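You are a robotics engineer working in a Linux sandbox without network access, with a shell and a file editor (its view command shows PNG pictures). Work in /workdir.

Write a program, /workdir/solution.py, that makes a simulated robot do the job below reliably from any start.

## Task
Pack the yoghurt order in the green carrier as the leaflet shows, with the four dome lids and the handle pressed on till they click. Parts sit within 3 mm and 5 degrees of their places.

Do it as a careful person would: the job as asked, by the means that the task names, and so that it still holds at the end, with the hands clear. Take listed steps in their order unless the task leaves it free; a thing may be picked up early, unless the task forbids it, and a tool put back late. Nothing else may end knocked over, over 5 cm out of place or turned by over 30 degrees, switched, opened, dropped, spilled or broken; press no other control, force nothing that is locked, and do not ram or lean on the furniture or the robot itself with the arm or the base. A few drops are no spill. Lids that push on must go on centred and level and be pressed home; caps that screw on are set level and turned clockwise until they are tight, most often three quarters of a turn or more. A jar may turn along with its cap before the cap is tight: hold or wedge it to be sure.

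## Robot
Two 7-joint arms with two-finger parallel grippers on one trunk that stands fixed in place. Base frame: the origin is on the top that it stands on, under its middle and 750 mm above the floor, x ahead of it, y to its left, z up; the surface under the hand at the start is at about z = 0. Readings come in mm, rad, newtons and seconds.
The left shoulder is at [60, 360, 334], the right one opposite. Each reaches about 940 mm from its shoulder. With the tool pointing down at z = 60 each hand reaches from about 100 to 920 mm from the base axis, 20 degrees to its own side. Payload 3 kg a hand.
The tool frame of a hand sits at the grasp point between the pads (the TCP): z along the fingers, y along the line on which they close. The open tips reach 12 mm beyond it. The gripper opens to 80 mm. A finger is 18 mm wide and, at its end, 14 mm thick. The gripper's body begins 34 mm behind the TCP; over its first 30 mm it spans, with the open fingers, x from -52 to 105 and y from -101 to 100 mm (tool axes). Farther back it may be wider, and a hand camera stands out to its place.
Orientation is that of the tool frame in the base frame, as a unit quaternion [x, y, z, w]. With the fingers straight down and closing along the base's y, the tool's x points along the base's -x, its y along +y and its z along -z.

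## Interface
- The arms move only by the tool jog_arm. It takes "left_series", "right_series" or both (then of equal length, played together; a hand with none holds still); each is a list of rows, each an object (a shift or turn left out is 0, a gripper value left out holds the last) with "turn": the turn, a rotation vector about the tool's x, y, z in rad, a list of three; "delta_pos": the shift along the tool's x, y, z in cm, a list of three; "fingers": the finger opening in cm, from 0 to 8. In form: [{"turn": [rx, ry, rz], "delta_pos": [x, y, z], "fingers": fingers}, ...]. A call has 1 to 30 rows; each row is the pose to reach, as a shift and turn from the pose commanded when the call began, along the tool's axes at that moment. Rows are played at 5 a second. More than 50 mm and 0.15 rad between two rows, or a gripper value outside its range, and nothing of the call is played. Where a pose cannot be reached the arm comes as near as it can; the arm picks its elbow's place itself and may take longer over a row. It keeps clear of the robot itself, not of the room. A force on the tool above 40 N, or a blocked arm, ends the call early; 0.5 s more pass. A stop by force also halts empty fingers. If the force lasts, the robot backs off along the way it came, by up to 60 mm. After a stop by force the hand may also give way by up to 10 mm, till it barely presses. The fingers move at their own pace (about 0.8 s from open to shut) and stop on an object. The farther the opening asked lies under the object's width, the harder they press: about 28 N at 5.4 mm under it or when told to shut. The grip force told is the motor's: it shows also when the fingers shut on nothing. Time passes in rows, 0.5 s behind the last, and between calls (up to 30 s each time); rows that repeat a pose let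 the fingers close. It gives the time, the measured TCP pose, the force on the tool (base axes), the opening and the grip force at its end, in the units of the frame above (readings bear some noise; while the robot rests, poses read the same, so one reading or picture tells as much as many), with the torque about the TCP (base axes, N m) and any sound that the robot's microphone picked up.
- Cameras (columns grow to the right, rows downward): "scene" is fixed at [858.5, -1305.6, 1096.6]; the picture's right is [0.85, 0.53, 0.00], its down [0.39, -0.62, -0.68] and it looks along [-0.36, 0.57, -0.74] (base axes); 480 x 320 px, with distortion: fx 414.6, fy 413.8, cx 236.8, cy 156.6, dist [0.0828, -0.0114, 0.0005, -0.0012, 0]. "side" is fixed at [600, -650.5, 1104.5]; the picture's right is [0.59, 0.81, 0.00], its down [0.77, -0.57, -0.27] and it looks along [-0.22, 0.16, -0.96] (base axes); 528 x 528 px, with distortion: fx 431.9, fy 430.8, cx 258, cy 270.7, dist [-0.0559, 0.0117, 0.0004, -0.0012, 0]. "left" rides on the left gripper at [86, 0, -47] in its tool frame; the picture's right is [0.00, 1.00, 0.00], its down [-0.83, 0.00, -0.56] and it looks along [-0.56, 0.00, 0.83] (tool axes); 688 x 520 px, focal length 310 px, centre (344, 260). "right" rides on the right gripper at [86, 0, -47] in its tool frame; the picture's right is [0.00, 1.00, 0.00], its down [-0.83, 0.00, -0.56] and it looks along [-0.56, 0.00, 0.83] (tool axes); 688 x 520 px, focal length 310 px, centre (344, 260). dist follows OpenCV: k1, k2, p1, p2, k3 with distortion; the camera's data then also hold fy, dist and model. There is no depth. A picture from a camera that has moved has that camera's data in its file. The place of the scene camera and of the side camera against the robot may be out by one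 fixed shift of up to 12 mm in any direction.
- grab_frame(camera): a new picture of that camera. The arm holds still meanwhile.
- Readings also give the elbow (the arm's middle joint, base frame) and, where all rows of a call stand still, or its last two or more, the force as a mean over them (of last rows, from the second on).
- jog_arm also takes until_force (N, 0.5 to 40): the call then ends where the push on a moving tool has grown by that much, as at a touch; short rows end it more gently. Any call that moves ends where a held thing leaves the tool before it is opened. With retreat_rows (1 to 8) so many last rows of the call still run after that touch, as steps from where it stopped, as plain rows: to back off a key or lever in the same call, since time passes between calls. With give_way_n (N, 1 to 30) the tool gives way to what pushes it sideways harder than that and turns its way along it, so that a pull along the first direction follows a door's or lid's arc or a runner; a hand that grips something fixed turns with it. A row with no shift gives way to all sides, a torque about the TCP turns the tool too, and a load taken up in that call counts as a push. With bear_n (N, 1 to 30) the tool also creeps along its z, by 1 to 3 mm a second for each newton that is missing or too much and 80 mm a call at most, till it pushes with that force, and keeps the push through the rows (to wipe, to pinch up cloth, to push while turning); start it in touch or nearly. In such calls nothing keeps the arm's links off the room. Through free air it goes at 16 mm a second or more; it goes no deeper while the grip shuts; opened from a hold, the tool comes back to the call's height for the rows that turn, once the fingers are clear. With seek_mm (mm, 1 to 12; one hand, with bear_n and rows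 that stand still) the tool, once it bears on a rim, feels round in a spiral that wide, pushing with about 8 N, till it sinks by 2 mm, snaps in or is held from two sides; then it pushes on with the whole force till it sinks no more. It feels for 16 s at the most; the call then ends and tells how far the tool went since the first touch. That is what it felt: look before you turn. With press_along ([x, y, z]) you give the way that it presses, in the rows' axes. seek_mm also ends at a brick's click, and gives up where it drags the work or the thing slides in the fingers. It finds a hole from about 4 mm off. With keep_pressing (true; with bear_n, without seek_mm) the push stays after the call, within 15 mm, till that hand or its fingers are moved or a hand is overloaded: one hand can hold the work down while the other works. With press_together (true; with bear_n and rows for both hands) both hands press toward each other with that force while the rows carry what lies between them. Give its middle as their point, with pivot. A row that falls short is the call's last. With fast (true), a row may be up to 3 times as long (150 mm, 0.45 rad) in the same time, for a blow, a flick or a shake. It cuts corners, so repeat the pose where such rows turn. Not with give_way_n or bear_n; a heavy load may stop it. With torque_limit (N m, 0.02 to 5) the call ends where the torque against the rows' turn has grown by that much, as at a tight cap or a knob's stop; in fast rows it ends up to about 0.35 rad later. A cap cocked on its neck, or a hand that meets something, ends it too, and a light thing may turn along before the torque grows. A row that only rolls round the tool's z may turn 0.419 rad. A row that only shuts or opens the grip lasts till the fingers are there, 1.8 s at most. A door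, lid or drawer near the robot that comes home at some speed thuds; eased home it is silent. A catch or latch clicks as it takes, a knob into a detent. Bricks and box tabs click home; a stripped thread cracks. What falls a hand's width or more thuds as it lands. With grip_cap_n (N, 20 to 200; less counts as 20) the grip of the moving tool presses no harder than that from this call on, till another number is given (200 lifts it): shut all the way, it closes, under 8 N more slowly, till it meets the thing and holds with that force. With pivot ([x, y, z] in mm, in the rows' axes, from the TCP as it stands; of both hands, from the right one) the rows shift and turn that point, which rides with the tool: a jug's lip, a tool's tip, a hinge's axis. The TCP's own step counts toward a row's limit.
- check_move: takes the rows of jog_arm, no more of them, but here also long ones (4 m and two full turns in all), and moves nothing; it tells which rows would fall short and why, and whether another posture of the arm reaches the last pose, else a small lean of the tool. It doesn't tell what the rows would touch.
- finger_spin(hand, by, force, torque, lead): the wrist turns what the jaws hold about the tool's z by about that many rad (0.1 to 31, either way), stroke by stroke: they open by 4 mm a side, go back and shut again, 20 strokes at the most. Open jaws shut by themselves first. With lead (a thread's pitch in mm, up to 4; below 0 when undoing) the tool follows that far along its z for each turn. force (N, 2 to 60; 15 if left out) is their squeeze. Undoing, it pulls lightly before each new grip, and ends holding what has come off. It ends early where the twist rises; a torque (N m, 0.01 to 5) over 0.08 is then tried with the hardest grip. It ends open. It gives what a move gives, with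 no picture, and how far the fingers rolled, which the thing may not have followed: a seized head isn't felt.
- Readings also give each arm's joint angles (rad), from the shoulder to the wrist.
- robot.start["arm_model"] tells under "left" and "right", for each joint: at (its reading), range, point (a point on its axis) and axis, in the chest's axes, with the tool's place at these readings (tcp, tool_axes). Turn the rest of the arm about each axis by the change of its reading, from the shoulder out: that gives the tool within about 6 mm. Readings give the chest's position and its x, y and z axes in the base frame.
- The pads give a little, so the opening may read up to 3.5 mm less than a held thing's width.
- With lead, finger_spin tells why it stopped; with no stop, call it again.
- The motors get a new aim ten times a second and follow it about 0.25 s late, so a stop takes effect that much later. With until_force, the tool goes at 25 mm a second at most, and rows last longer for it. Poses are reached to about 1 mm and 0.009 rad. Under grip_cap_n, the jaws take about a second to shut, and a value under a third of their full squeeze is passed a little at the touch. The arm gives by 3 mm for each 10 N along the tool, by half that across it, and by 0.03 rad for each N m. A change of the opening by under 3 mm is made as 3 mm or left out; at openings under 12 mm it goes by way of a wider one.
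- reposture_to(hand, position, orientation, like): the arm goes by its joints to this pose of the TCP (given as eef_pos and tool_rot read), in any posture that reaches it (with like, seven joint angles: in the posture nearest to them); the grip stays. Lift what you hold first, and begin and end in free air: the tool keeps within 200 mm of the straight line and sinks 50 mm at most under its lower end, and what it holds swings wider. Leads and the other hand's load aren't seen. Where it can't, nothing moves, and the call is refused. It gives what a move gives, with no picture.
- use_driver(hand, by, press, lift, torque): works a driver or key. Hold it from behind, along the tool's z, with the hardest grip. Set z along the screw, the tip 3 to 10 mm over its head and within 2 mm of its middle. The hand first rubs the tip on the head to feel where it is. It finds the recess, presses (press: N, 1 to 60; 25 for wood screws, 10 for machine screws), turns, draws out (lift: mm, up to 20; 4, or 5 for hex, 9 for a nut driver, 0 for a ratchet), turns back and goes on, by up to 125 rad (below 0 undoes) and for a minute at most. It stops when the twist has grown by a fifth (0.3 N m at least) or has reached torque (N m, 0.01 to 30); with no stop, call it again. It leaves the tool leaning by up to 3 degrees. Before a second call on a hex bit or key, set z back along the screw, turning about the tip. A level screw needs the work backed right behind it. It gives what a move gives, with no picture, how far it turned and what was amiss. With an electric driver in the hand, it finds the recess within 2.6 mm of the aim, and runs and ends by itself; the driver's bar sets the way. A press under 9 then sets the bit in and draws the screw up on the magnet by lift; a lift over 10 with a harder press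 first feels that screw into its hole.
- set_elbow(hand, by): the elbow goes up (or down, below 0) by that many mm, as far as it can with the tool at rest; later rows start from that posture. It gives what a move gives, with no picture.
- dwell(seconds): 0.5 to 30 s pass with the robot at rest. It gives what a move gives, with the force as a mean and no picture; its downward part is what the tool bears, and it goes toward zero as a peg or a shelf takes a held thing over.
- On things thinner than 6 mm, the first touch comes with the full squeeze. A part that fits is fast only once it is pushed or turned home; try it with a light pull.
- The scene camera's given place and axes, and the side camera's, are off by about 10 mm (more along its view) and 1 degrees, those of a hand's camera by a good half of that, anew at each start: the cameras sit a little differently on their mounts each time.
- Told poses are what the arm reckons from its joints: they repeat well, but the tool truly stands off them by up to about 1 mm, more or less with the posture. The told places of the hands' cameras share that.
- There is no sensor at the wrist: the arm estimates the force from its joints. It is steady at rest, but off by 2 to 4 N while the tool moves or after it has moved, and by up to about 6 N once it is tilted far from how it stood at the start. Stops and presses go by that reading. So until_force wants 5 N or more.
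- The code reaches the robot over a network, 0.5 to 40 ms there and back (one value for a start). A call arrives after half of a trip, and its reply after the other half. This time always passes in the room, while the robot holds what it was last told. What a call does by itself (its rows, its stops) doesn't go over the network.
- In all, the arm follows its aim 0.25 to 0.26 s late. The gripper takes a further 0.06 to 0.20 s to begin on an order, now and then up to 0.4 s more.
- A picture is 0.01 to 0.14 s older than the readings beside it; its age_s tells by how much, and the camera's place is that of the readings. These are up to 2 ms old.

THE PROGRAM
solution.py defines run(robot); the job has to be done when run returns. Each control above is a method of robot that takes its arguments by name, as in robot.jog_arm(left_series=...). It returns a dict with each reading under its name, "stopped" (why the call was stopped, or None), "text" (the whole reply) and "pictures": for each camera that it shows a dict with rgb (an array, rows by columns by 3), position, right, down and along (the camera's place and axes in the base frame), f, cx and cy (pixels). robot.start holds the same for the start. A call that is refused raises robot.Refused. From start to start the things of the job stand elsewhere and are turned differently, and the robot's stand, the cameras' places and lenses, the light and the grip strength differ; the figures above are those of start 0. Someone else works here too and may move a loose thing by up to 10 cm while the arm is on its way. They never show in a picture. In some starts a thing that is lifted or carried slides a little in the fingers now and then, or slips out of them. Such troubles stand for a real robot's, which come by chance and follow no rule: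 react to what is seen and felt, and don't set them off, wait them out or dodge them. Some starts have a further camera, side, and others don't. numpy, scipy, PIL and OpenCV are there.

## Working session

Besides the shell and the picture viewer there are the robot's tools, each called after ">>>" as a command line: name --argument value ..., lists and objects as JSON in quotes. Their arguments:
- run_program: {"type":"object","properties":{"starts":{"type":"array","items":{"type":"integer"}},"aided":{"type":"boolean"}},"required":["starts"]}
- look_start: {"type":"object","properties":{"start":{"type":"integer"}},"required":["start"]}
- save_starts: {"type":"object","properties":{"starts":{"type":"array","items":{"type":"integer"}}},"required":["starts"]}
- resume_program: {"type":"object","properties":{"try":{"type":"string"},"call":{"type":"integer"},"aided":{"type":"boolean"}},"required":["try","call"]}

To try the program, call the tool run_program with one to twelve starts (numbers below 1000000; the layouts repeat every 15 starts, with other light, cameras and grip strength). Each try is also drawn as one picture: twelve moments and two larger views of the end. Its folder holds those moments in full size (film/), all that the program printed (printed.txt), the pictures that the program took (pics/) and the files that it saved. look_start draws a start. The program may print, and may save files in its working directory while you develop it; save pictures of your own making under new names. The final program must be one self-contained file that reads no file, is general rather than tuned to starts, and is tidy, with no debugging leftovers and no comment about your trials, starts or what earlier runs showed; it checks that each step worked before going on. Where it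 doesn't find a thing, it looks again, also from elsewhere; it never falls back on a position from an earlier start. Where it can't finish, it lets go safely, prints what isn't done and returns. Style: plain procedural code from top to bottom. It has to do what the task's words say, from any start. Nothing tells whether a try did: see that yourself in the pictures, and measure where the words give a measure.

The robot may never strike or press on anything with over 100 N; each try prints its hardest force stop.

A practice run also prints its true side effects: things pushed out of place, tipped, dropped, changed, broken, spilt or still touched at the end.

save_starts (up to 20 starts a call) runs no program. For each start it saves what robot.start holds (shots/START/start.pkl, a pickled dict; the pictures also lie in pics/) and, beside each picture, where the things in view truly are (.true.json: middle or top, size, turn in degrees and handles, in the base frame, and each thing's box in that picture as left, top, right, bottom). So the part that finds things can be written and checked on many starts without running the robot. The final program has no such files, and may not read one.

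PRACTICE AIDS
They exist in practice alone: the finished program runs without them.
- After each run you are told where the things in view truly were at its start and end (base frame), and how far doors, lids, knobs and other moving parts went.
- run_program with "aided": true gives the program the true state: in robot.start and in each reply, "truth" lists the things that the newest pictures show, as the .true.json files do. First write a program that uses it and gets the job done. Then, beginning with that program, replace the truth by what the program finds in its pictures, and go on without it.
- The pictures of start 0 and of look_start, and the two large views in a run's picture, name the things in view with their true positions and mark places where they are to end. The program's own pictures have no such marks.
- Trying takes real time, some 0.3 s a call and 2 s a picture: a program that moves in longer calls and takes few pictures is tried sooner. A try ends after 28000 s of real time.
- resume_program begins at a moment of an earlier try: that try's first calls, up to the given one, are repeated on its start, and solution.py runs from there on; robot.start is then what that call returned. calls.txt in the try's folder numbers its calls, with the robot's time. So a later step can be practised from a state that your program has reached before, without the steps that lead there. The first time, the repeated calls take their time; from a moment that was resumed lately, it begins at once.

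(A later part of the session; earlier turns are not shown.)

```bash
cd /workdir; cat src/g_find.py src/h_plan.py
```

```text
# ---------------------------------------------------------------- finding things

CELL = 2.0
MAP_X, MAP_Y = np.arange(40, 700, CELL), np.arange(-1100, 150, CELL)
YAWS = np.radians(np.arange(0, 180, 3))
COUNTS = {"leaflet": 1, "carrier": 1, "rack": 1, "handle": 1, "spoon": 4,
          "pot": 4, "honey": 2, "berry": 2, "granola": 2, "lid": 4}
LEAST_SCORE = {"carrier": 0.4, "rack": 0.4, "handle": 0.3, "spoon": 0.27,
               "pot": 0.36, "honey": 0.28, "berry": 0.28, "granola": 0.28, "lid": 0.25}

# A part's colour, and circles (radius, height) on which it shows.
COLOURS = {"pot": ("blue", [(25.1, 37), (26.2, 48)]), "honey": ("amber", [(17.1, 8), (17.1, 27)]),
           "berry": ("purple", [(12, 21.7), (21, 21.7)]), "granola": ("brown", [(12, 21.7), (21, 21.7)])}


def hue_is(colour, name):
    """Which of the RGB values have a part's colour."""
    red, green, blue = np.moveaxis(colour + 4.0, -1, 0)
    if name == "green":
        return (green > 1.25 * red) & (green > 1.05 * blue)
    if name == "blue":
        return (blue > 1.45 * red) & (green > 1.22 * red)
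    if name == "purple":
        return (red > 1.2 * green) & (blue > 1.15 * green)
    if name == "amber":
        return (red > 1.1 * green) & (green > 1.9 * blue)
    return (red > 1.1 * green) & (green > 1.05 * blue)


def from_above(world, views, level, feature):
    """The mean over the views of a feature of the table's map, with all taken to lie at one level."""
    points = grid(MAP_X, MAP_Y, [level]).reshape(len(MAP_X), len(MAP_Y), 3)
    total, count = 0, 0.3
    for view in views:
        places = project(world, view, points)
        eye = camera_pose(world, view)[:3, 3]
        valid = sample(view["free"], places) * (norm(points - eye) < 1.75 * (eye[Z] - level))
        total, count = total + valid * feature(sample(view["colour"], places)), count + valid
    return total / count


def edge_directions(colour):
    """Edges as complex numbers: twice their normal's angle, with a length from 0 to 1."""
    root = np.sqrt(colour + 8)
    slope = cv2.Sobel(root, -1, 0, 1) + 1j * cv2.Sobel(root, -1, 1, 0)
    return (slope ** 2).sum(2) / ((np.abs(slope) ** 2).sum(2) + 2.5)


def peaks(score, count, apart):
    """Places and values of the highest peaks of a map."""
    score = score.astype(np.float32)
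    top = score >= cv2.dilate(score, np.ones((int(2 * apart / CELL) + 1,) * 2, np.uint8))
    i, j = np.nonzero(top & (score > 1e-3))
    order = np.argsort(-score[i, j])[:count]
    return [(MAP_X[i[k]], MAP_Y[j[k]], score[i[k], j[k]]) for k in order]


def search(image, points, values, yaws, count, apart=20):
    """Poses (x, y, yaw) where a pattern of points with values best matches a map.

    A complex map and values hold edge directions, which turn with the pattern.
    """
    half = int(norm(points[:, :2]).max() / CELL) + 5
    scores = []
    for yaw in yaws:
        cells = np.round(carried(turn(Z, yaw), points)[:, :2] / CELL).astype(int) + half
        pattern = np.zeros((2 * half + 1,) * 2, complex)
        np.add.at(pattern, tuple(cells.T), values * (np.exp(2j * yaw) if np.iscomplexobj(values) else 1))
        scores.append(sum(
            cv2.filter2D(part(image).astype(np.float32), -1, cv2.GaussianBlur(part(pattern).copy(), (0, 0), 0.9),
                         borderType=cv2.BORDER_CONSTANT) for part in (np.real, np.imag)[:1 + np.iscomplexobj(values)]))
    turned = np.take(yaws, np.argmax(scores, 0))
    return [(x, y, turned[np.searchsorted(MAP_X, x), np.searchsorted(MAP_Y, y)])
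            for x, y, _ in peaks(np.max(scores, 0), count, apart)]


def directions(ways):
    return -(ways[:, X] + 1j * ways[:, Y]) ** 2


def carrier_guesses(world, views):
    """Where the map shows a green top with pockets."""
    length, width, top, openings = BLOCKS["carrier"]
    green = from_above(world, views, MAT_TOP + top, lambda colour: hue_is(colour, "green"))
    points = grid(span(-141, 141, CELL), span(-101, 101, CELL), [0])
    values = np.where((np.abs(points[:, :2]) < [length / 2, width / 2]).all(1), 1.0, -1.0)
    for x, y, radius in openings[:6]:
        values[norm(points[:, :2] - [x, y]) < radius] = 0
    return [shift(x, y, MAT_TOP) @ turn(Z, yaw) for x, y, yaw in search(green, points, values, YAWS, 1)]


def rack_guesses(world, views):
    length, width, top, _ = BLOCKS["rack"]
    points, ways = rectangle(0, 0, 0, length / 2, width / 2, CELL)
    image = from_above(world, views, MAT_TOP + top, edge_directions)
    return [shift(x, y, MAT_TOP) @ turn(Z, yaw) for x, y, yaw in search(image, points, directions(ways), YAWS, 8)]


def standing_guesses(world, views, kind):
    """Where the map shows a circle like the part's top."""
    radius, top = PROFILES[kind][-1]
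    points, ways = circle(0, 0, 0, radius, 90)
    image = from_above(world, views, MAT_TOP - 2 + top, edge_directions)
    return [shift(x, y, MAT_TOP - 2) for x, y, _ in search(image, points, directions(ways), [0.0], 40)]


def lying_guesses(world, views, kind):
    """Poses on its side, all round each patch of the part's colour."""
    name, circles = COLOURS[kind]
    radius, offset = np.mean(circles, 0)
    image = from_above(world, views, radius + 5, lambda colour: hue_is(colour, name))
    return [shift(x, y, radius + 5) @ turn(Z, yaw) @ turn(Y, np.radians(lean)) @ shift(z=-offset)
            for x, y, share in peaks(cv2.GaussianBlur(image, (0, 0), 4), 10, 40) if share > 0.15
            for yaw in np.arange(8) * np.pi / 4 for lean in (55, 85)]


def rack_seats(world, kind):
    return [("rack", side * x, side * y, 4) for side in (1, -1) for x, y in RACK_SLOTS[kind] if things_of(world, "rack")]


def seat_pose(world, seat):
    """A seat is the kind of its block and a place in that block's frame."""
    return things_of(world, seat[0])[0]["pose"] @ shift(*seat[1:])


def block_of(thing):
    """The carrier or the rack, if the thing sits in one."""
    return thing.get("seat", [None])[0]


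def guesses(world, views, kind):
    """Lists of guesses at a thing, the likelier lists first, each with its spread."""
    if kind in BLOCKS:
        poses = (carrier_guesses if kind == "carrier" else rack_guesses)(world, views)
        yield [dict(kind=kind, pose=pose) for pose in poses], [6, 6, 2, 0, 0, 2]
    elif kind in PLATES:
        yield [dict(kind=kind, pose=seat_pose(world, seat), seat=seat) for seat in rack_seats(world, kind)], [1.5] * 6
    else:
        yield [dict(kind=kind, pose=pose) for pose in standing_guesses(world, views, kind)], [4, 4, 3, 9, 9, 0]
        if kind in ("pot", "honey"):
            yield [dict(kind=kind, pose=pose) for pose in lying_guesses(world, views, kind)], [5, 5, 6, 11, 11, 0]


def shown_colours(world, thing, views, circles):
    """The colours that the views show on some circles of a round part, where these face the camera."""
    points = np.vstack([circle(0, 0, z, r, 24)[0] for r, z in circles])
    normals = np.where(points[:, 2:] > HEIGHTS[thing["kind"]], [0, 0, 1], points * [1, 1, 0] / norm(points[:, :2])[:, None])
    spots, colours = carried(thing["pose"], points), []
    for view in views:
        rays = (np.linalg.inv(thing["pose"]) @ camera_pose(world, view))[:3, 3] - points
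        shown = ((normals * rays).sum(1) > 0.4 * norm(rays)) & in_sight(world, view, spots, neighbours(world, thing))
        colours.append(sample(view["colour"], project(world, view, spots)[None])[0][shown])
    return np.vstack(colours)


def colour_share(world, thing, views):
    """How much of the part's coloured area shows that colour; a third if the views show none of the area."""
    if thing["kind"] not in COLOURS:
        return 1.0
    name, circles = COLOURS[thing["kind"]]
    hits = hue_is(shown_colours(world, thing, views, circles), name)
    return (hits.sum() + 1) / (len(hits) + 3)


def cap_end_first(world, jar, views):
    """A honey jar with its frame the right way up: the gold cap is less red than the honey."""
    redness = []
    for level in (5, 40):
        colours = shown_colours(world, jar, views, [(17, level)]) + 8
        redness.append(np.log(colours[:, 0] / colours[:, 1]).mean() if len(colours) else np.nan)
    trace("redness", np.array(redness) * 100)
    if redness[1] > redness[0] + 0.04:
        flipped = dict(jar, pose=jar["pose"] @ shift(z=HEIGHTS["honey"]) @ turn(Y, np.pi))
        return fit(world, flipped, views, small_spread(jar))
    return jar


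def views_of(world, views, point, most=6):
    """The views that show a point best."""
    around = point + np.array([[0, 0, 0], [15, 15, 0], [-15, -15, 0]])
    seeing = [view for view in views if in_sight(world, view, around, []).all()]
    return sorted(seeing, key=lambda view: norm(camera_pose(world, view)[:3, 3] - point))[:most]


def things_of(world, kind):
    return [thing for thing in world["things"] if thing["kind"] == kind]


def missing(world, kind):
    return COUNTS[kind] - len(things_of(world, kind))


def place_is_taken(world, thing):
    """Whether a known thing is in the middle of this one, or the other way round."""
    for other in world["things"]:
        for outer, inner in ((other, thing), (thing, other)):
            planes = HULLS[outer["kind"]] @ np.linalg.inv(outer["pose"])
            if (planes @ np.r_[centre(inner), 1]).max() < (0 if outer["kind"] in BLOCKS else 8):
                return True
    return False


def refit(world, thing, views, spread):
    """Fits a thing again. One that stands aslant, as on the mat's edge, is tried leaning every way."""
    poses = [thing["pose"]]
    if thing["kind"] in PROFILES and 3 < tilt(thing["pose"]) < 35:
        leaning = turn(Z, np.radians(np.arange(0, 360, 60))) @ turn(Y, 0.2)
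        poses += list(shift(*centre(thing)) @ leaning @ shift(z=-HEIGHTS[thing["kind"]] / 2))
    return best_fit(world, thing, poses, views, spread)


def find_kind(world, views, kind):
    """Adds the missing things of one kind that the views show."""
    for guessed, spread in guesses(world, views, kind):
        found = []
        for thing in guessed:
            near = views_of(world, views, centre(thing))
            if len(near) > 1 and not place_is_taken(world, thing) and colour_share(world, thing, near) > 0.12:
                thing = fit(world, thing, near, spread)
                if thing["score"] > 0.6 * LEAST_SCORE[kind]:
                    thing = refit(world, thing, near, np.multiply(spread, 0.6))
                    found += [thing] * int(colour_share(world, thing, near) > 0.2)
        found.sort(key=lambda thing: -thing["score"])
        trace("cands", kind, [(round(t["score"], 2), *centre(t).round().astype(int).tolist()) for t in found[:8]])
        for thing in found:
            if missing(world, kind) and thing["score"] > LEAST_SCORE[kind] and not place_is_taken(world, thing):
                near = views_of(world, views, centre(thing))
                world["things"].append(cap_end_first(world, thing, near) if kind == "honey" else thing)
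        if not missing(world, kind):
            return


def triangulated(world, first, second):
    """Points in space from the features that two views share."""
    sift = cv2.SIFT_create(contrastThreshold=0.02)
    (spots, marks), (other_spots, other_marks) = [
        sift.detectAndCompute(cv2.cvtColor(view["rgb"], cv2.COLOR_RGB2GRAY), view["free"]) for view in (first, second)]
    pairs = [a for a, b in cv2.BFMatcher().knnMatch(marks, other_marks, 2) if a.distance < 0.8 * b.distance]
    if not pairs:
        return np.zeros((0, 3))
    places = np.array([[spots[pair.queryIdx].pt, other_spots[pair.trainIdx].pt] for pair in pairs])
    rays = (places - first["lens"][1]) / first["lens"][0]
    cameras = [np.linalg.inv(camera_pose(world, view))[:3] for view in (first, second)]
    points = cv2.triangulatePoints(*cameras, rays[:, 0].T, rays[:, 1].T)
    points = (points[:3] / points[3]).T
    return points[norm(project(world, first, points) - places[:, 0]) < 1]


def find_leaflet(world, views):
    """Adds the leaflet's stand: the sloping plane with the most printed features, fitted to its lines."""
    points = np.vstack([triangulated(world, view, other) for i, view in enumerate(views) for other in views[:i][-3:]])
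    points = points[(points[:, Z] > 70) & (points[:, Z] < 300) & (np.abs(points[:, X]) < 400)]
    best = []
    for yaw in np.radians(np.arange(-40, 41)):
        levels = points @ (turn(Z, yaw) @ turn(Y, LEAFLET_SLOPE))[:3, Z]
        for level in levels:
            on_plane = np.abs(levels - level) < 3.5
            if on_plane.sum() > len(best):
                best, foot = points[on_plane], turn(Z, yaw) @ shift(levels[on_plane].mean() / np.sin(LEAFLET_SLOPE))
    if len(best) > 15:
        guessed = [dict(kind="leaflet", pose=foot @ shift(y=np.median(best @ foot[:3, Y]) + y)) for y in range(-120, 121, 20)]
        near = sorted(views, key=lambda view: norm(view["tool"][:3, 3] - centre(guessed[6])))[:8]
        found = [fit(world, thing, near, [2, 7, 0, 0, 0, 0.7], others=[]) for thing in guessed]
        trace("leaflet", len(best), [(round(t["score"], 2), t["points"], int(t["pose"][Y, 3])) for t in found])
        world["things"].append(max(found, key=lambda thing: thing["score"]))
# ---------------------------------------------------------------- planning grips and ways

# Ways to grip a part: the turn about its axis, how high over its foot the fingertips end, its width
# there, the opening to take it with, and a cost.
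GRIPS = {
    "pot": [(0, 35, 54, 76, 0)],
    "berry": [(0, 11, 50, 70, 0)],
    "granola": [(0, 11, 50, 70, 0)],
    "lid": [(0, 10.5, 58, 78, 0)],
    "honey": [(0, 26, 33, 54, 0), (0, 35, 33, 54, 1)],
    "spoon": [(90, 75, 23, 36, 0), (0, 80, 2, 20, 3)],
    "handle": [(0, 118, 4, 24, 0)],
}

# Where on its axis a part that has fallen over may be gripped.
SIDE_LEVELS = {"pot": (44, 30), "honey": (34, 24)}

# How deep a part goes into its seat, and how far short of that it may be let go.
SEAT_DEPTH = {"pot": 30, "berry": 8, "granola": 8, "lid": 18, "honey": 22, "spoon": 28, "handle": 26}
DROPS = {"pot": (0, 8), "honey": (0, 6, 12, 17, 21), "spoon": (0, 8, 16)}
PICK_HOVER, PLACE_HOVER, LOOSE = 60, 25, 9


def refresh_obstacles(world):
    world["cloud"] = cloud_of([thing for thing in world["things"] if thing is not world["held"]])
    world["tree"] = cKDTree(world["cloud"])


def cloud_of(things):
    """Points on the things and on the arm's own foot."""
    foot = [circle(*SHOULDER[:2], z, 72, 30)[0] for z in span(0, 260, 16)]
    return np.vstack(foot + [carried(thing["pose"], SURFACES[thing["kind"]]) for thing in things])


def moving_boxes(world):
    boxes = hand_boxes(finger_gap(world))
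    if world["held"] is None:
        return boxes
    points = carried(world["in_hand"], SURFACES[world["held"]["kind"]])
    return np.concatenate([boxes, [[points.min(0), points.max(0)]]])


def spins(kind):
    """The turns about its own axis after which a part looks the same."""
    return turn(Z, np.radians(np.arange(0, 360, 180 if kind in PLATES else 15)))


def side_grip(level, lean, back):
    return shift(z=level) @ pointing_down(0, lean) @ shift(z=-back)


def grips(part):
    """The grips on a part, cheapest first, each with the tool's pose in the part's frame."""
    kind, found = part["kind"], []
    for yaw, tips, width, opening, cost in GRIPS[kind]:
        for lean in range(-30, 71, 10):
            level = tips + 12 * np.cos(np.radians(lean)) + 9 * abs(np.sin(np.radians(lean)))
            hard_to_see = (kind in PLATES and lean > 35) * (12 if yaw == 90 and lean > 45 else 2)
            found.append(dict(pose=shift(z=level) @ pointing_down(yaw, lean), width=width, opening=opening,
                              cost=cost + abs(lean - 3) / 20 + hard_to_see))
    if kind in SIDE_LEVELS and tilt(part["pose"]) > 35:
        for level, lean, back in grid(SIDE_LEVELS[kind], [-100, -85, -70, -45, -40, 50, 55, 60, 75, 90], [0, 6]):
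            found.append(dict(found[0], pose=side_grip(level, lean, back), cost=abs(lean) / 20 + (6 - back) / 12))
    return sorted(found, key=lambda grip: grip["cost"])


def levelled(part):
    """A part's pose; a round one is turned about its axis till its y is level."""
    pose = part["pose"]
    return pose if part["kind"] in PLATES else pose @ turn(Z, np.arctan2(pose[Z, Y], pose[Z, X]))


def raised(tools, height):
    """Tool poses moved upward, as far as that goes without a shift along the line of closing."""
    up = [0, 0, 1] - tools[..., Z, Y, None] * tools[..., :3, Y]
    return shift(*np.moveaxis(height * up / norm(up)[..., None], -1, 0)) @ tools


def best_reach(world, tools, gap, hover, cloud, floor, limit):
    """Of some tool poses the one best reached from above: its cost, index and hover posture."""
    boxes = hand_boxes(gap)
    lowest = carried(tools, box_corners(boxes).reshape(-1, 3))[..., Z].min(-1)
    cloud = cloud[norm(cloud - tools[0, :3, 3]) < 420]
    best = limit, None, None
    for i in np.flatnonzero((lowest > floor + 1) & (tilt(tools) > 105) & (np.abs(tools[:, Z, Y]) < 0.5)):
        if hand_room(tools[i], boxes, cloud, -np.inf) < 1.5:
            continue
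        path = np.array([raised(tools[i], share * hover) for share in (1, 0.5, 0.25, 0)])
        joints, cost = best_posture(world, path[[0, 3]], world["reading"]["right_joint angles"])
        if cost < best[0]:
            room = hand_room(path, boxes, cloud, -np.inf).min()
            cost += max(12 - room, 0) ** 2 / 20 + world["random"].uniform(0, world["doubt"])
            if room > 1.5 and cost < best[0]:
                best = cost, i, joints
    return best


def plan_pick(world, part, grip, limit):
    tools = levelled(part) @ spins(part["kind"]) @ grip["pose"]
    cloud = cloud_of([thing for thing in world["things"] if thing is not part])
    floor = np.clip(carried(part["pose"], SURFACES[part["kind"]])[:, Z].min() + 3, 3, MAT_TOP)
    cost, i, joints = best_reach(world, tools, grip["opening"], PICK_HOVER, cloud, floor, limit)
    return None if i is None else dict(cost=cost, part=part, grip=grip, tool=tools[i], joints=joints)


def plan_place(world, part, grip, goals, limit):
    """The best way to bring a part, held like this, to one of the goals."""
    kind, best = part["kind"], None
    for goal in goals:
        block = block_of(goal)
        cloud = cloud_of([thing for thing in world["things"] if thing is not part and not (block and (
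            thing["kind"] == block or norm(thing["pose"][:2, 3] - goal["poses"][0, :2, 3]) < 10))])
        floor = MAT_TOP + HEIGHTS.get(block, 0)
        for drop in DROPS.get(kind, (0,)) if block else (0,):
            poses = shift(z=drop) @ goal["poses"]
            hover = SEAT_DEPTH[kind] - drop + PLACE_HOVER if block else PICK_HOVER
            extra = goal["cost"] + drop / 12 + (drop / 15) ** 2
            if extra < limit:
                cost, i, joints = best_reach(world, poses @ grip["pose"], grip["width"] + LOOSE, hover, cloud, floor,
                                             limit - extra)
                if i is not None:
                    limit = cost + extra
                    best = dict(cost=limit, goal=goal, pose=poses[i], drop=drop, hover=hover, joints=joints)
    return best


def plan_transfer(world, part, goals, limit=40):
    """The best pick of a part that lets it be brought to one of the goals."""
    best = None
    for grip in grips(part):
        pick = grip["cost"] + 1 < limit and plan_pick(world, part, grip, limit - grip["cost"] - 0.5)
        place = pick and plan_place(world, part, grip, goals, limit - grip["cost"] - pick["cost"])
        if place:
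            limit = grip["cost"] + pick["cost"] + place["cost"]
            best = dict(pick, place=place, cost=limit)
    return best


def seat_goal(world, kind, seat):
    return dict(seat=seat, poses=seat_pose(world, seat) @ spins(kind), cost=0)


def spare_spots(world, part):
    """The middles of the roomiest free places on the mat."""
    others = cKDTree(cloud_of([thing for thing in world["things"] if thing is not part])[:, :2])
    spots = grid(MAP_X[::8], MAP_Y[::8])
    spots = spots[(spots @ world["mat"][:, :2].T + world["mat"][:, 2]).max(1) < -25]
    room = others.query(spots)[0]
    worth = np.minimum(room, 130) - np.abs(norm(spots - SHOULDER[:2]) - 480) / 4
    chosen = []
    for i in np.argsort(-worth):
        if len(chosen) < 3 and room[i] > 50 and all(norm(spots[i] - other) > 70 for other in chosen):
            chosen.append(spots[i])
    return chosen


def spare_goals(world, part):
    """Goals where a round part can be left to be taken again: on its foot, or else with its top to the arm."""
    kind, goals = part["kind"], []
    for spot in spare_spots(world, part):
        goals.append(dict(poses=shift(*spot, MAT_TOP) @ spins(kind), cost=0))
        if kind in SIDE_LEVELS:
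            inward = np.arctan2(SHOULDER[Y] - spot[Y], SHOULDER[X] - spot[X])
            lying = turn(Y, np.radians(84 if kind == "pot" else 90)) @ shift(z=-HEIGHTS[kind] / 2)
            level = MAT_TOP - carried(lying, SURFACES[kind])[:, Z].min()
            poses = shift(*spot, level) @ turn(Z, inward + np.radians([0, 30, -30, 60, -60])) @ lying
            righting = dict(grips(part)[0], pose=side_grip(SIDE_LEVELS[kind][0], 60, 6))
            goals += [dict(poses=pose @ turn(Z, [0, np.pi]), cost=15) for pose in poses
                      if plan_pick(world, dict(part, pose=pose), righting, 6)]
    return goals


def unpacked(world, kind):
    return [thing for thing in things_of(world, kind) if block_of(thing) != "carrier"]


def plan_next(world, kind, seat):
    """The best plan to fill a seat; or else to move a part to where it can be gripped better."""
    parts = sorted(unpacked(world, kind), key=lambda part: tilt(part["pose"]) > 35)
    best = None
    for part in parts:
        best = plan_transfer(world, part, [seat_goal(world, kind, seat)], best["cost"] if best else 30) or best
    for part in parts:
        if best is None and kind in PROFILES:
            best = plan_transfer(world, part, spare_goals(world, part))
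    return best
```

```bash
cd /workdir; cat src/i_see.py src/j_do.py src/k_job.py
```

```text
# ---------------------------------------------------------------- looking about

SURVEY = [((x, y, 20), 375, (y - SHOULDER[Y]) / 14, lean)
          for x, lean, way in ((230, 48, 1), (480, 28, -1)) for y in range(-880, 0, 160)[::way]]
AROUND = [(290, 0, 34), (290, 70, 25), (290, -80, 25), (310, 170, -8), (300, -20, 55)]


def look_at(world, target, distance, yaw, lean):
    """A list with a view of a point from about that way; empty if the arm can't take one."""
    for farther, turned, leaned in sorted(grid([0, 60], [0, 25, -25, 60, -60, 180], [0, 15, -15, -35]),
                                          key=lambda change: np.abs(change) @ [0.5, 0.6, 1]):
        aim = CAMERA @ [0, -0.12 * (distance + farther), distance + farther, 1]
        tool = shift(*target) @ pointing_down(yaw + turned, lean + leaned) @ shift(*-aim[:3])
        if hand_room(tool, moving_boxes(world), world["cloud"], max(world["floor"], 100)) > 20:
            joints, cost = best_posture(world, tool[None], world["reading"]["right_joint angles"])
            if cost < 5 and np.abs(joints[4]) < 2 and travel(world, joints):
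                return [look(world)]
    return []


def survey(world, twist=0):
    """Views of the whole table."""
    return [view for target, distance, yaw, lean in SURVEY for view in look_at(world, target, distance, yaw + twist, lean)]


def look_around(world, target, count=3, twist=0):
    return [view for distance, yaw, lean in AROUND[:count] for view in look_at(world, target, distance, yaw + twist, lean)]


def calibrate(world, views, twist):
    """Finds the carrier, and from views all round it where the camera sits on the hand."""
    world["mount"] = CAMERA
    for pose in carrier_guesses(world, views):
        around = look_around(world, pose[:3, 3] + [0, 0, HEIGHTS["carrier"]], len(AROUND), twist)
        if len(around) > 2:
            carrier = fit(world, dict(kind="carrier", pose=pose), around[:1], [8, 8, 6, 0, 0, 2])
            carrier["pose"][Z, 3] = MAT_TOP
            views += around
            for share in (1, 0.4):
                carrier = fit(world, carrier, views_of(world, views, centre(carrier), 10),
                              share * np.array([6, 6, 0, 0, 0, 1]), mount_spread=share * np.array([4, 4, 7, 0.5, 0.5, 0.5]))
            trace("calibrated", carrier["score"], carrier["pose"][:3, 3], between(CAMERA, world["mount"]))
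            if carrier["score"] > 0.45:
                world["things"].append(carrier)
                return True
    return False


def find_missing(world, views):
    for kind in COUNTS:
        if missing(world, kind) and kind == "leaflet":
            find_leaflet(world, views)
        elif missing(world, kind):
            find_kind(world, views, kind)
    refresh_obstacles(world)


def take_stock(world):
    """Looks over the table till all things are found, and tells whether the job can begin."""
    for twist in (0, 30, -30):
        views = survey(world, twist)
        if things_of(world, "carrier") or calibrate(world, views, twist):
            find_missing(world, views)
        if not things_of(world, "spoon") + things_of(world, "handle"):
            world["things"] = [thing for thing in world["things"] if thing["kind"] != "rack"]
        trace("stock", twist, {kind: missing(world, kind) for kind in COUNTS if missing(world, kind)})
        if not any(missing(world, kind) for kind in COUNTS):
            break
    if missing(world, "carrier") or missing(world, "leaflet"):
        return False
    on_mat = [carried(thing["pose"], SURFACES[thing["kind"]])[:, :2] for thing in world["things"]
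              if tilt(thing["pose"]) < 4 and abs(thing["pose"][Z, 3] - MAT_TOP) < 4]
    world["mat"], world["floor"] = hull_planes(np.vstack(on_mat)), MAT_TOP
    return True


def is_there(world, thing, views, share=0.75):
    return thing["score"] > share * LEAST_SCORE[thing["kind"]] and colour_share(world, thing, views) > 0.12


def forget(world, thing):
    world["things"] = [other for other in world["things"] if other is not thing]


def follow(world, kind, views, search_too=False):
    """Moves the carrier or the rack, with all in it, to where the views show it, and tells whether they do."""
    for block in things_of(world, kind):
        seen = fit(world, block, views, small_spread(block))
        if search_too and not is_there(world, seen, views, 1):
            anew = dict(world, things=[])
            find_kind(anew, views, kind)
            seen = (anew["things"] or [seen])[0]
            if seen["pose"][:3, X] @ block["pose"][:3, X] < 0:
                seen["pose"] = seen["pose"] @ turn(Z, np.pi)
        trace(kind, seen["score"], seen["points"], (seen["pose"] - block["pose"])[:3, 3])
        if is_there(world, seen, views):
            move = seen["pose"] @ np.linalg.inv(block["pose"])
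            for thing in world["things"]:
                if thing is block or block_of(thing) == kind:
                    thing["pose"] = move @ thing["pose"]
            return True
    return False


def update_things(world, views):
    """Checks the loose things that the views show, and finds those that are gone or missing."""
    for thing in world["things"]:
        near = views_of(world, views, centre(thing))
        if len(near) < 2 or thing["kind"] == "leaflet" or block_of(thing) == "carrier" or thing is world["held"]:
            continue
        if thing["kind"] in BLOCKS:
            follow(world, thing["kind"], near, True)
            continue
        seen = refit(world, thing, near, small_spread(thing))
        if is_there(world, seen, near, 0.9):
            thing.update(seen)
        elif seen["points"] > 30:
            trace("gone", thing["kind"], centre(thing), seen["score"])
            forget(world, thing)
    find_missing(world, views)


def look_again(world, place, kind):
    """Looks round a place, and then over the whole table, till no thing of the kind is missing."""
    twist = world["random"].uniform(-25, 25)
    views = look_around(world, [*place[:2], 30], 3, twist)
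    update_things(world, views)
    if missing(world, kind):
        update_things(world, views + survey(world, twist))
        world["vain_searches"] += missing(world, kind) > 0


def small_spread(thing):
    if thing["kind"] in BLOCKS:
        return [2, 2, 1, 0, 0, 0.7]
    if thing["kind"] in PLATES:
        return [0.7] * 6 if block_of(thing) else [2] * 6
    return [2.5, 2.5, 1.8, 3, 3, 0]


# ---------------------------------------------------------------- taking and placing a part

TOUCH = 8
CLICKING, PRESSES = ("lid", "handle"), (22, 30)


def holds(world):
    if world["held"] is None or world["reading"]["right_finger_force"] < 1.5:
        return False
    width = world["grip"]["width"]
    return 0.75 * width - 1 < finger_gap(world) < width + 6


def let_go(world, gap, height):
    set_fingers(world, gap)
    world["held"] = None
    glide(world, raised(world["aim"], height), 15, until_force=20)
    refresh_obstacles(world)


def see_held(world, view):
    """Measures how the part sits in the fingers, where it may slide and turn. A lid goes oval there."""
    part, bare, axes = world["held"], [dict(view, held=[])], view["tool"][:3, :3]
    squash = max(1 - finger_gap(world) / 59, 0) * (part["kind"] == "lid")
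    shape = np.diag([1 + 0.18 * squash, 1 - squash, 1, 1])
    rock = 0 if held_flat(world) else 0.7
    poses = view["tool"] @ turn(Y, np.radians([0, 9, -9, 18, -18])) @ world["in_hand"] @ shape
    before = scored(world, dict(part, pose=poses[0]), bare, [])
    seen = fit(world, before, bare, [2, 0.5, 2, rock, 3, rock], axes, [])
    slid = best_fit(world, part, poses, bare, [3.5, 0.7, 3.5, rock, 5, rock], axes, [])
    if slid["score"] > 1.3 * seen["score"] + 0.06:
        seen = slid
    seen["pose"] = seen["pose"] @ np.linalg.inv(shape)
    trace("held", before["score"], seen["score"], seen["points"], *turned(np.linalg.inv(view["tool"]) @ seen["pose"], world["in_hand"], part), finger_gap(world), world["reading"]["right_finger_force"], truth(world, seen), "SLID" * (seen is slid))
    if seen["points"] > 14 and seen["score"] > max(0.3, before["score"] + 0.12 * (part["kind"] in PLATES)):
        world["in_hand"] = np.linalg.inv(view["tool"]) @ seen["pose"]
    part["pose"] = view["tool"] @ world["in_hand"]


def held_flat(world):
    """Whether a flat part is held by its faces, so that the camera sees it edge-on."""
    return world["grip"]["width"] < 10


def pick(world, plan):
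    """Takes a part and lifts it, and tells whether it is in the hand."""
    part, grip = plan["part"], plan["grip"]
    part["pose"] = plan["tool"] @ np.linalg.inv(grip["pose"])
    set_fingers(world, grip["opening"])
    if not travel(world, plan["joints"]):
        return False
    for height in (32, 0):
        view = look(world)
        if block_of(part):
            follow(world, block_of(part), [view])
        seen = fit(world, part, [view], small_spread(part))
        trace("see", seen["score"], seen["points"], centre(seen) - centre(part), tilt(seen["pose"]), truth(world, seen))
        if not is_there(world, seen, [view], 0.6):
            let_go(world, grip["opening"], 5 if height else PICK_HOVER - 32)
            return False
        part.update(seen)
        target = raised(part["pose"] @ grip["pose"], height)
        glide(world, target, 8, until_force=TOUCH + 2)
        if norm(between(world["aim"], target)[0]) > 4:
            let_go(world, grip["opening"], 40)
            return False
    set_fingers(world, 0)
    world.update(held=part, grip=grip, in_hand=np.linalg.inv(world["aim"]) @ part["pose"])
    trace("gripped", finger_gap(world), world["reading"]["right_finger_force"])
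    if not holds(world):
        let_go(world, grip["opening"], PICK_HOVER)
        return False
    part["home"] = part.pop("seat", part.get("home"))
    refresh_obstacles(world)
    glide(world, raised(world["aim"], PICK_HOVER), 12)
    trace("lifted", finger_gap(world), world["reading"]["right_finger_force"])
    if holds(world):
        see_held(world, look(world))
    return holds(world)


def bring(world, goals):
    """Carries the held part till it hovers over a goal, and gives the plan for setting it there."""
    for attempt in range(4):
        plan = plan_place(world, world["held"], dict(world["grip"], pose=np.linalg.inv(world["in_hand"])), goals, 40)
        trace("bring", plan and (round(plan["cost"], 1), plan["drop"], plan["joints"]))
        if plan and travel(world, plan["joints"]) and holds(world):
            return dict(plan, in_hand=world["in_hand"])
        if plan is None or not holds(world):
            break
        world["doubt"] += 2
    return None


def aim_at_seat(world, seat, view):
    """Where the view puts a seat: in the carrier, or on what is packed below it."""
    pose = seat_pose(world, seat)
    below = [thing for thing in world["things"] if thing.get("seat", ())[:3] == seat[:3]]
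    if below:
        top = max(below, key=lambda thing: thing["seat"][3])
        seen = fit(world, top, [view], [1, 1, 0.5, 0, 0, 0])
        trace("below", seen["score"], seen["points"], centre(seen) - centre(top), (top["pose"] - pose)[:2, 3])
        if seen["score"] > 0.3 and seen["points"] > 25:
            top["pose"] = seen["pose"]
        pose[:2, 3] = top["pose"][:2, 3]
    return pose


def line_up(world, plan, height, nudge=0):
    """Looks at the held part and its seat, and moves it to a height over the seat.

    A nudge is an angle by which the part's foot is swung. Gives the tool's pose for the part to be
    home; None if the part or the seat's block is gone, or if the part has turned since the plan was made.
    """
    view = look(world)
    if not holds(world):
        return None
    see_held(world, view)
    if not follow(world, block_of(plan["goal"]), [view]) or norm(between(plan["in_hand"], world["in_hand"])[1]) > 0.1:
        return None
    stance = np.linalg.inv(plan["goal"]["poses"][0]) @ plan["pose"]
    target = aim_at_seat(world, plan["goal"]["seat"], view) @ stance @ np.linalg.inv(turn(Y, nudge) @ world["in_hand"])
    glide(world, shift(z=height) @ target, 8, until_force=TOUCH + 2)
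    return target


def push_home(world, target, clicking):
    """Lowers the held part into its seat, and tells whether it went all the way, or else clicked."""
    clicks = world["clicks"]
    glide(world, shift(z=3 * clicking) @ target, 2.5, until_force=TOUCH)
    trace("inserted", tool_pose(world)[Z, 3] - target[Z, 3], world["reading"]["right_contact_force"], finger_gap(world))
    if not clicking:
        return tool_pose(world)[Z, 3] - target[Z, 3] < 4.5 and holds(world)
    for force in PRESSES:
        if world["clicks"] == clicks and tool_pose(world)[Z, 3] - target[Z, 3] < (12 if force == PRESSES[0] else 6):
            glide(world, shift(z=-force / 2 - 3) @ target, 1, until_force=force)
            trace("pressed", force, tool_pose(world)[Z, 3] - target[Z, 3], world["reading"]["right_contact_force"], finger_gap(world))
            glide(world, tool_pose(world), 3)
    return world["clicks"] > clicks


def insert(world, plan):
    """Puts the held part into its seat, and tells whether it went home. A flat part may have to feel for its slot."""
    kind = world["held"]["kind"]
    entry = SEAT_DEPTH[kind] - plan["drop"] + 6
    nudges = [0, 0]
    if kind in PLATES:
        step = 3.5 / world["grip"]["pose"][Z, 3]
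        nudges += [side * i * step for i in range(1, 6 if held_flat(world) else 2) for side in (1, -1)]
    if line_up(world, plan, entry) is None:
        return False
    for nudge in nudges:
        target = line_up(world, plan, entry, nudge)
        if target is None:
            return False
        if push_home(world, target, kind in CLICKING and block_of(plan["goal"]) == "carrier"):
            world["held"]["pose"] = shift(z=-plan["drop"]) @ target @ turn(Y, nudge) @ world["in_hand"]
            return True
        glide(world, shift(z=entry + 4) @ target, 6)
    return False


def sits_in(world, part, seat):
    off = between(seat_pose(world, seat), part["pose"])[0]
    slack = 4.5 if part["kind"] in PLATES else 3
    return norm(off[:2]) < slack and abs(off[Z]) < slack and tilt(part["pose"]) < 5


def confirm(world, part, seat):
    """Looks whether a part that was let go sits in its seat."""
    for second_look in (False, True):
        views = look_around(world, centre(part), 3) if second_look else [look(world)]
        if views and follow(world, seat[0], views):
            seen = fit(world, part, views, small_spread(part))
            trace("confirm", seen["score"], seen["points"], between(seat_pose(world, seat), seen["pose"])[0], tilt(seen["pose"]), truth(world, seen))
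            if is_there(world, seen, views) and sits_in(world, seen, seat):
                part["pose"][:2, 3] = seen["pose"][:2, 3]
                return True
    return False


def set_aside(world):
    """Sets the held part down on the mat, and tells whether that was done."""
    part = world["held"]
    plan = bring(world, spare_goals(world, part))
    if plan is None:
        return False
    see_held(world, look(world))
    target = plan["pose"] @ np.linalg.inv(world["in_hand"])
    glide(world, shift(z=8) @ target, 8, until_force=TOUCH + 2)
    if glide(world, shift(z=-12) @ target, 1.5, until_force=TOUCH - 2):
        glide(world, shift(z=PICK_HOVER) @ target, 8)
        return False
    part["pose"] = tool_pose(world) @ world["in_hand"]
    trace("set aside", centre(part), tilt(part["pose"]))
    let_go(world, world["grip"]["opening"], PICK_HOVER)
    return True


def seat_held(world, seat):
    """Puts the held part into a seat and lets go, and tells whether it sits there."""
    part = world["held"]
    for attempt in range(3):
        place = bring(world, [seat_goal(world, part["kind"], seat)])
        if place and insert(world, place):
            let_go(world, world["grip"]["width"] + LOOSE, place["hover"])
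            clicked = part["kind"] in CLICKING and seat[0] == "carrier"
            if clicked or confirm(world, part, seat):
                part["seat"] = seat
            break
        if not place or not holds(world):
            break
        glide(world, shift(z=PLACE_HOVER) @ world["aim"], 8)
        look_again(world, seat_pose(world, seat)[:3, 3], seat[0])
    return "seat" in part


def transfer(world, kind, seat):
    """One try at filling a seat. A part that can't go there at once is moved to a better place."""
    plan = plan_next(world, kind, seat)
    if plan is None:
        trace("no plan", kind)
        parts = unpacked(world, kind)
        return look_again(world, centre(parts[0]) if parts else seat_pose(world, seat)[:3, 3], kind)
    part = plan["part"]
    trace("PLAN", kind, seat[1:3], centre(part), tilt(part["pose"]), "cost", plan["cost"], "lean", np.degrees(np.arctan2(plan["grip"]["pose"][Z, X], -plan["grip"]["pose"][Z, Z])), "w", plan["grip"]["width"], "drop", plan["place"]["drop"], "seat" in plan["place"]["goal"])
    if pick(world, plan):
        if block_of(plan["place"]["goal"]) and seat_held(world, seat):
            return
        if holds(world) and part["home"]:
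            seat_held(world, part["home"])
        for attempt in range(3):
            if holds(world):
                set_aside(world)
    if world["held"]:
        trace("LOST", finger_gap(world), world["reading"]["right_finger_force"], tool_pose(world)[:3, 3])
        part["pose"] = tool_pose(world) @ world["in_hand"]
        let_go(world, world["grip"]["opening"], 20)
        forget(world, part)
    look_again(world, centre(part), kind)
# ---------------------------------------------------------------- the job

# The leaflet's steps: each part's kind and its seat.
STEPS = [
    [("pot", ("carrier", x, y, 4)) for x, y in POT_POCKETS],
    [("berry" if x * y > 0 else "granola", ("carrier", x, y, 56.3)) for x, y in POT_POCKETS],
    [("lid", ("carrier", x, y, 60.5)) for x, y in POT_POCKETS],
    [("honey", ("carrier", x, y, 12.5)) for x, y in HONEY_POCKETS],
    [("spoon", ("carrier", x, y, 6)) for x, y in SPOON_SLOTS],
    [("handle", ("carrier", 0, 0, 8))],
]


def open_seats(world, step):
    filled = [thing.get("seat") for thing in world["things"]]
    return [(kind, seat) for kind, seat in step if seat not in filled]


def pack(world):
    """Goes through the leaflet's steps. Seats near the arm's foot are hardest, so they come first."""
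    for step in STEPS:
        for kind, seat in sorted(step, key=lambda item: norm(seat_pose(world, item[1])[:2, 3] - SHOULDER[:2])):
            for attempt in range(7):
                if open_seats(world, [(kind, seat)]) and world["vain_searches"] < 3:
                    world["doubt"] = attempt / 2
                    transfer(world, kind, seat)
        if open_seats(world, step):
            return


def run(robot):
    world = dict(robot=robot, reading=robot.start, clicks=0, doubt=0, vain_searches=0, floor=160, things=[], held=None, refused=[],
                 random=np.random.default_rng(0))
    world["aim"] = tool_pose(world)
    refresh_obstacles(world)
    glide(world, shift(z=max(330 - world["aim"][Z, 3], 0)) @ world["aim"])
    if park_left_arm(world) and take_stock(world):
        pack(world)
        look_at(world, centre(things_of(world, "carrier")[0]), 380, 0, 34)
    left = [kind for step in STEPS for kind, _ in open_seats(world, step)]
    print("Not packed: " + ", ".join(left) if left else "The order is packed.")
```

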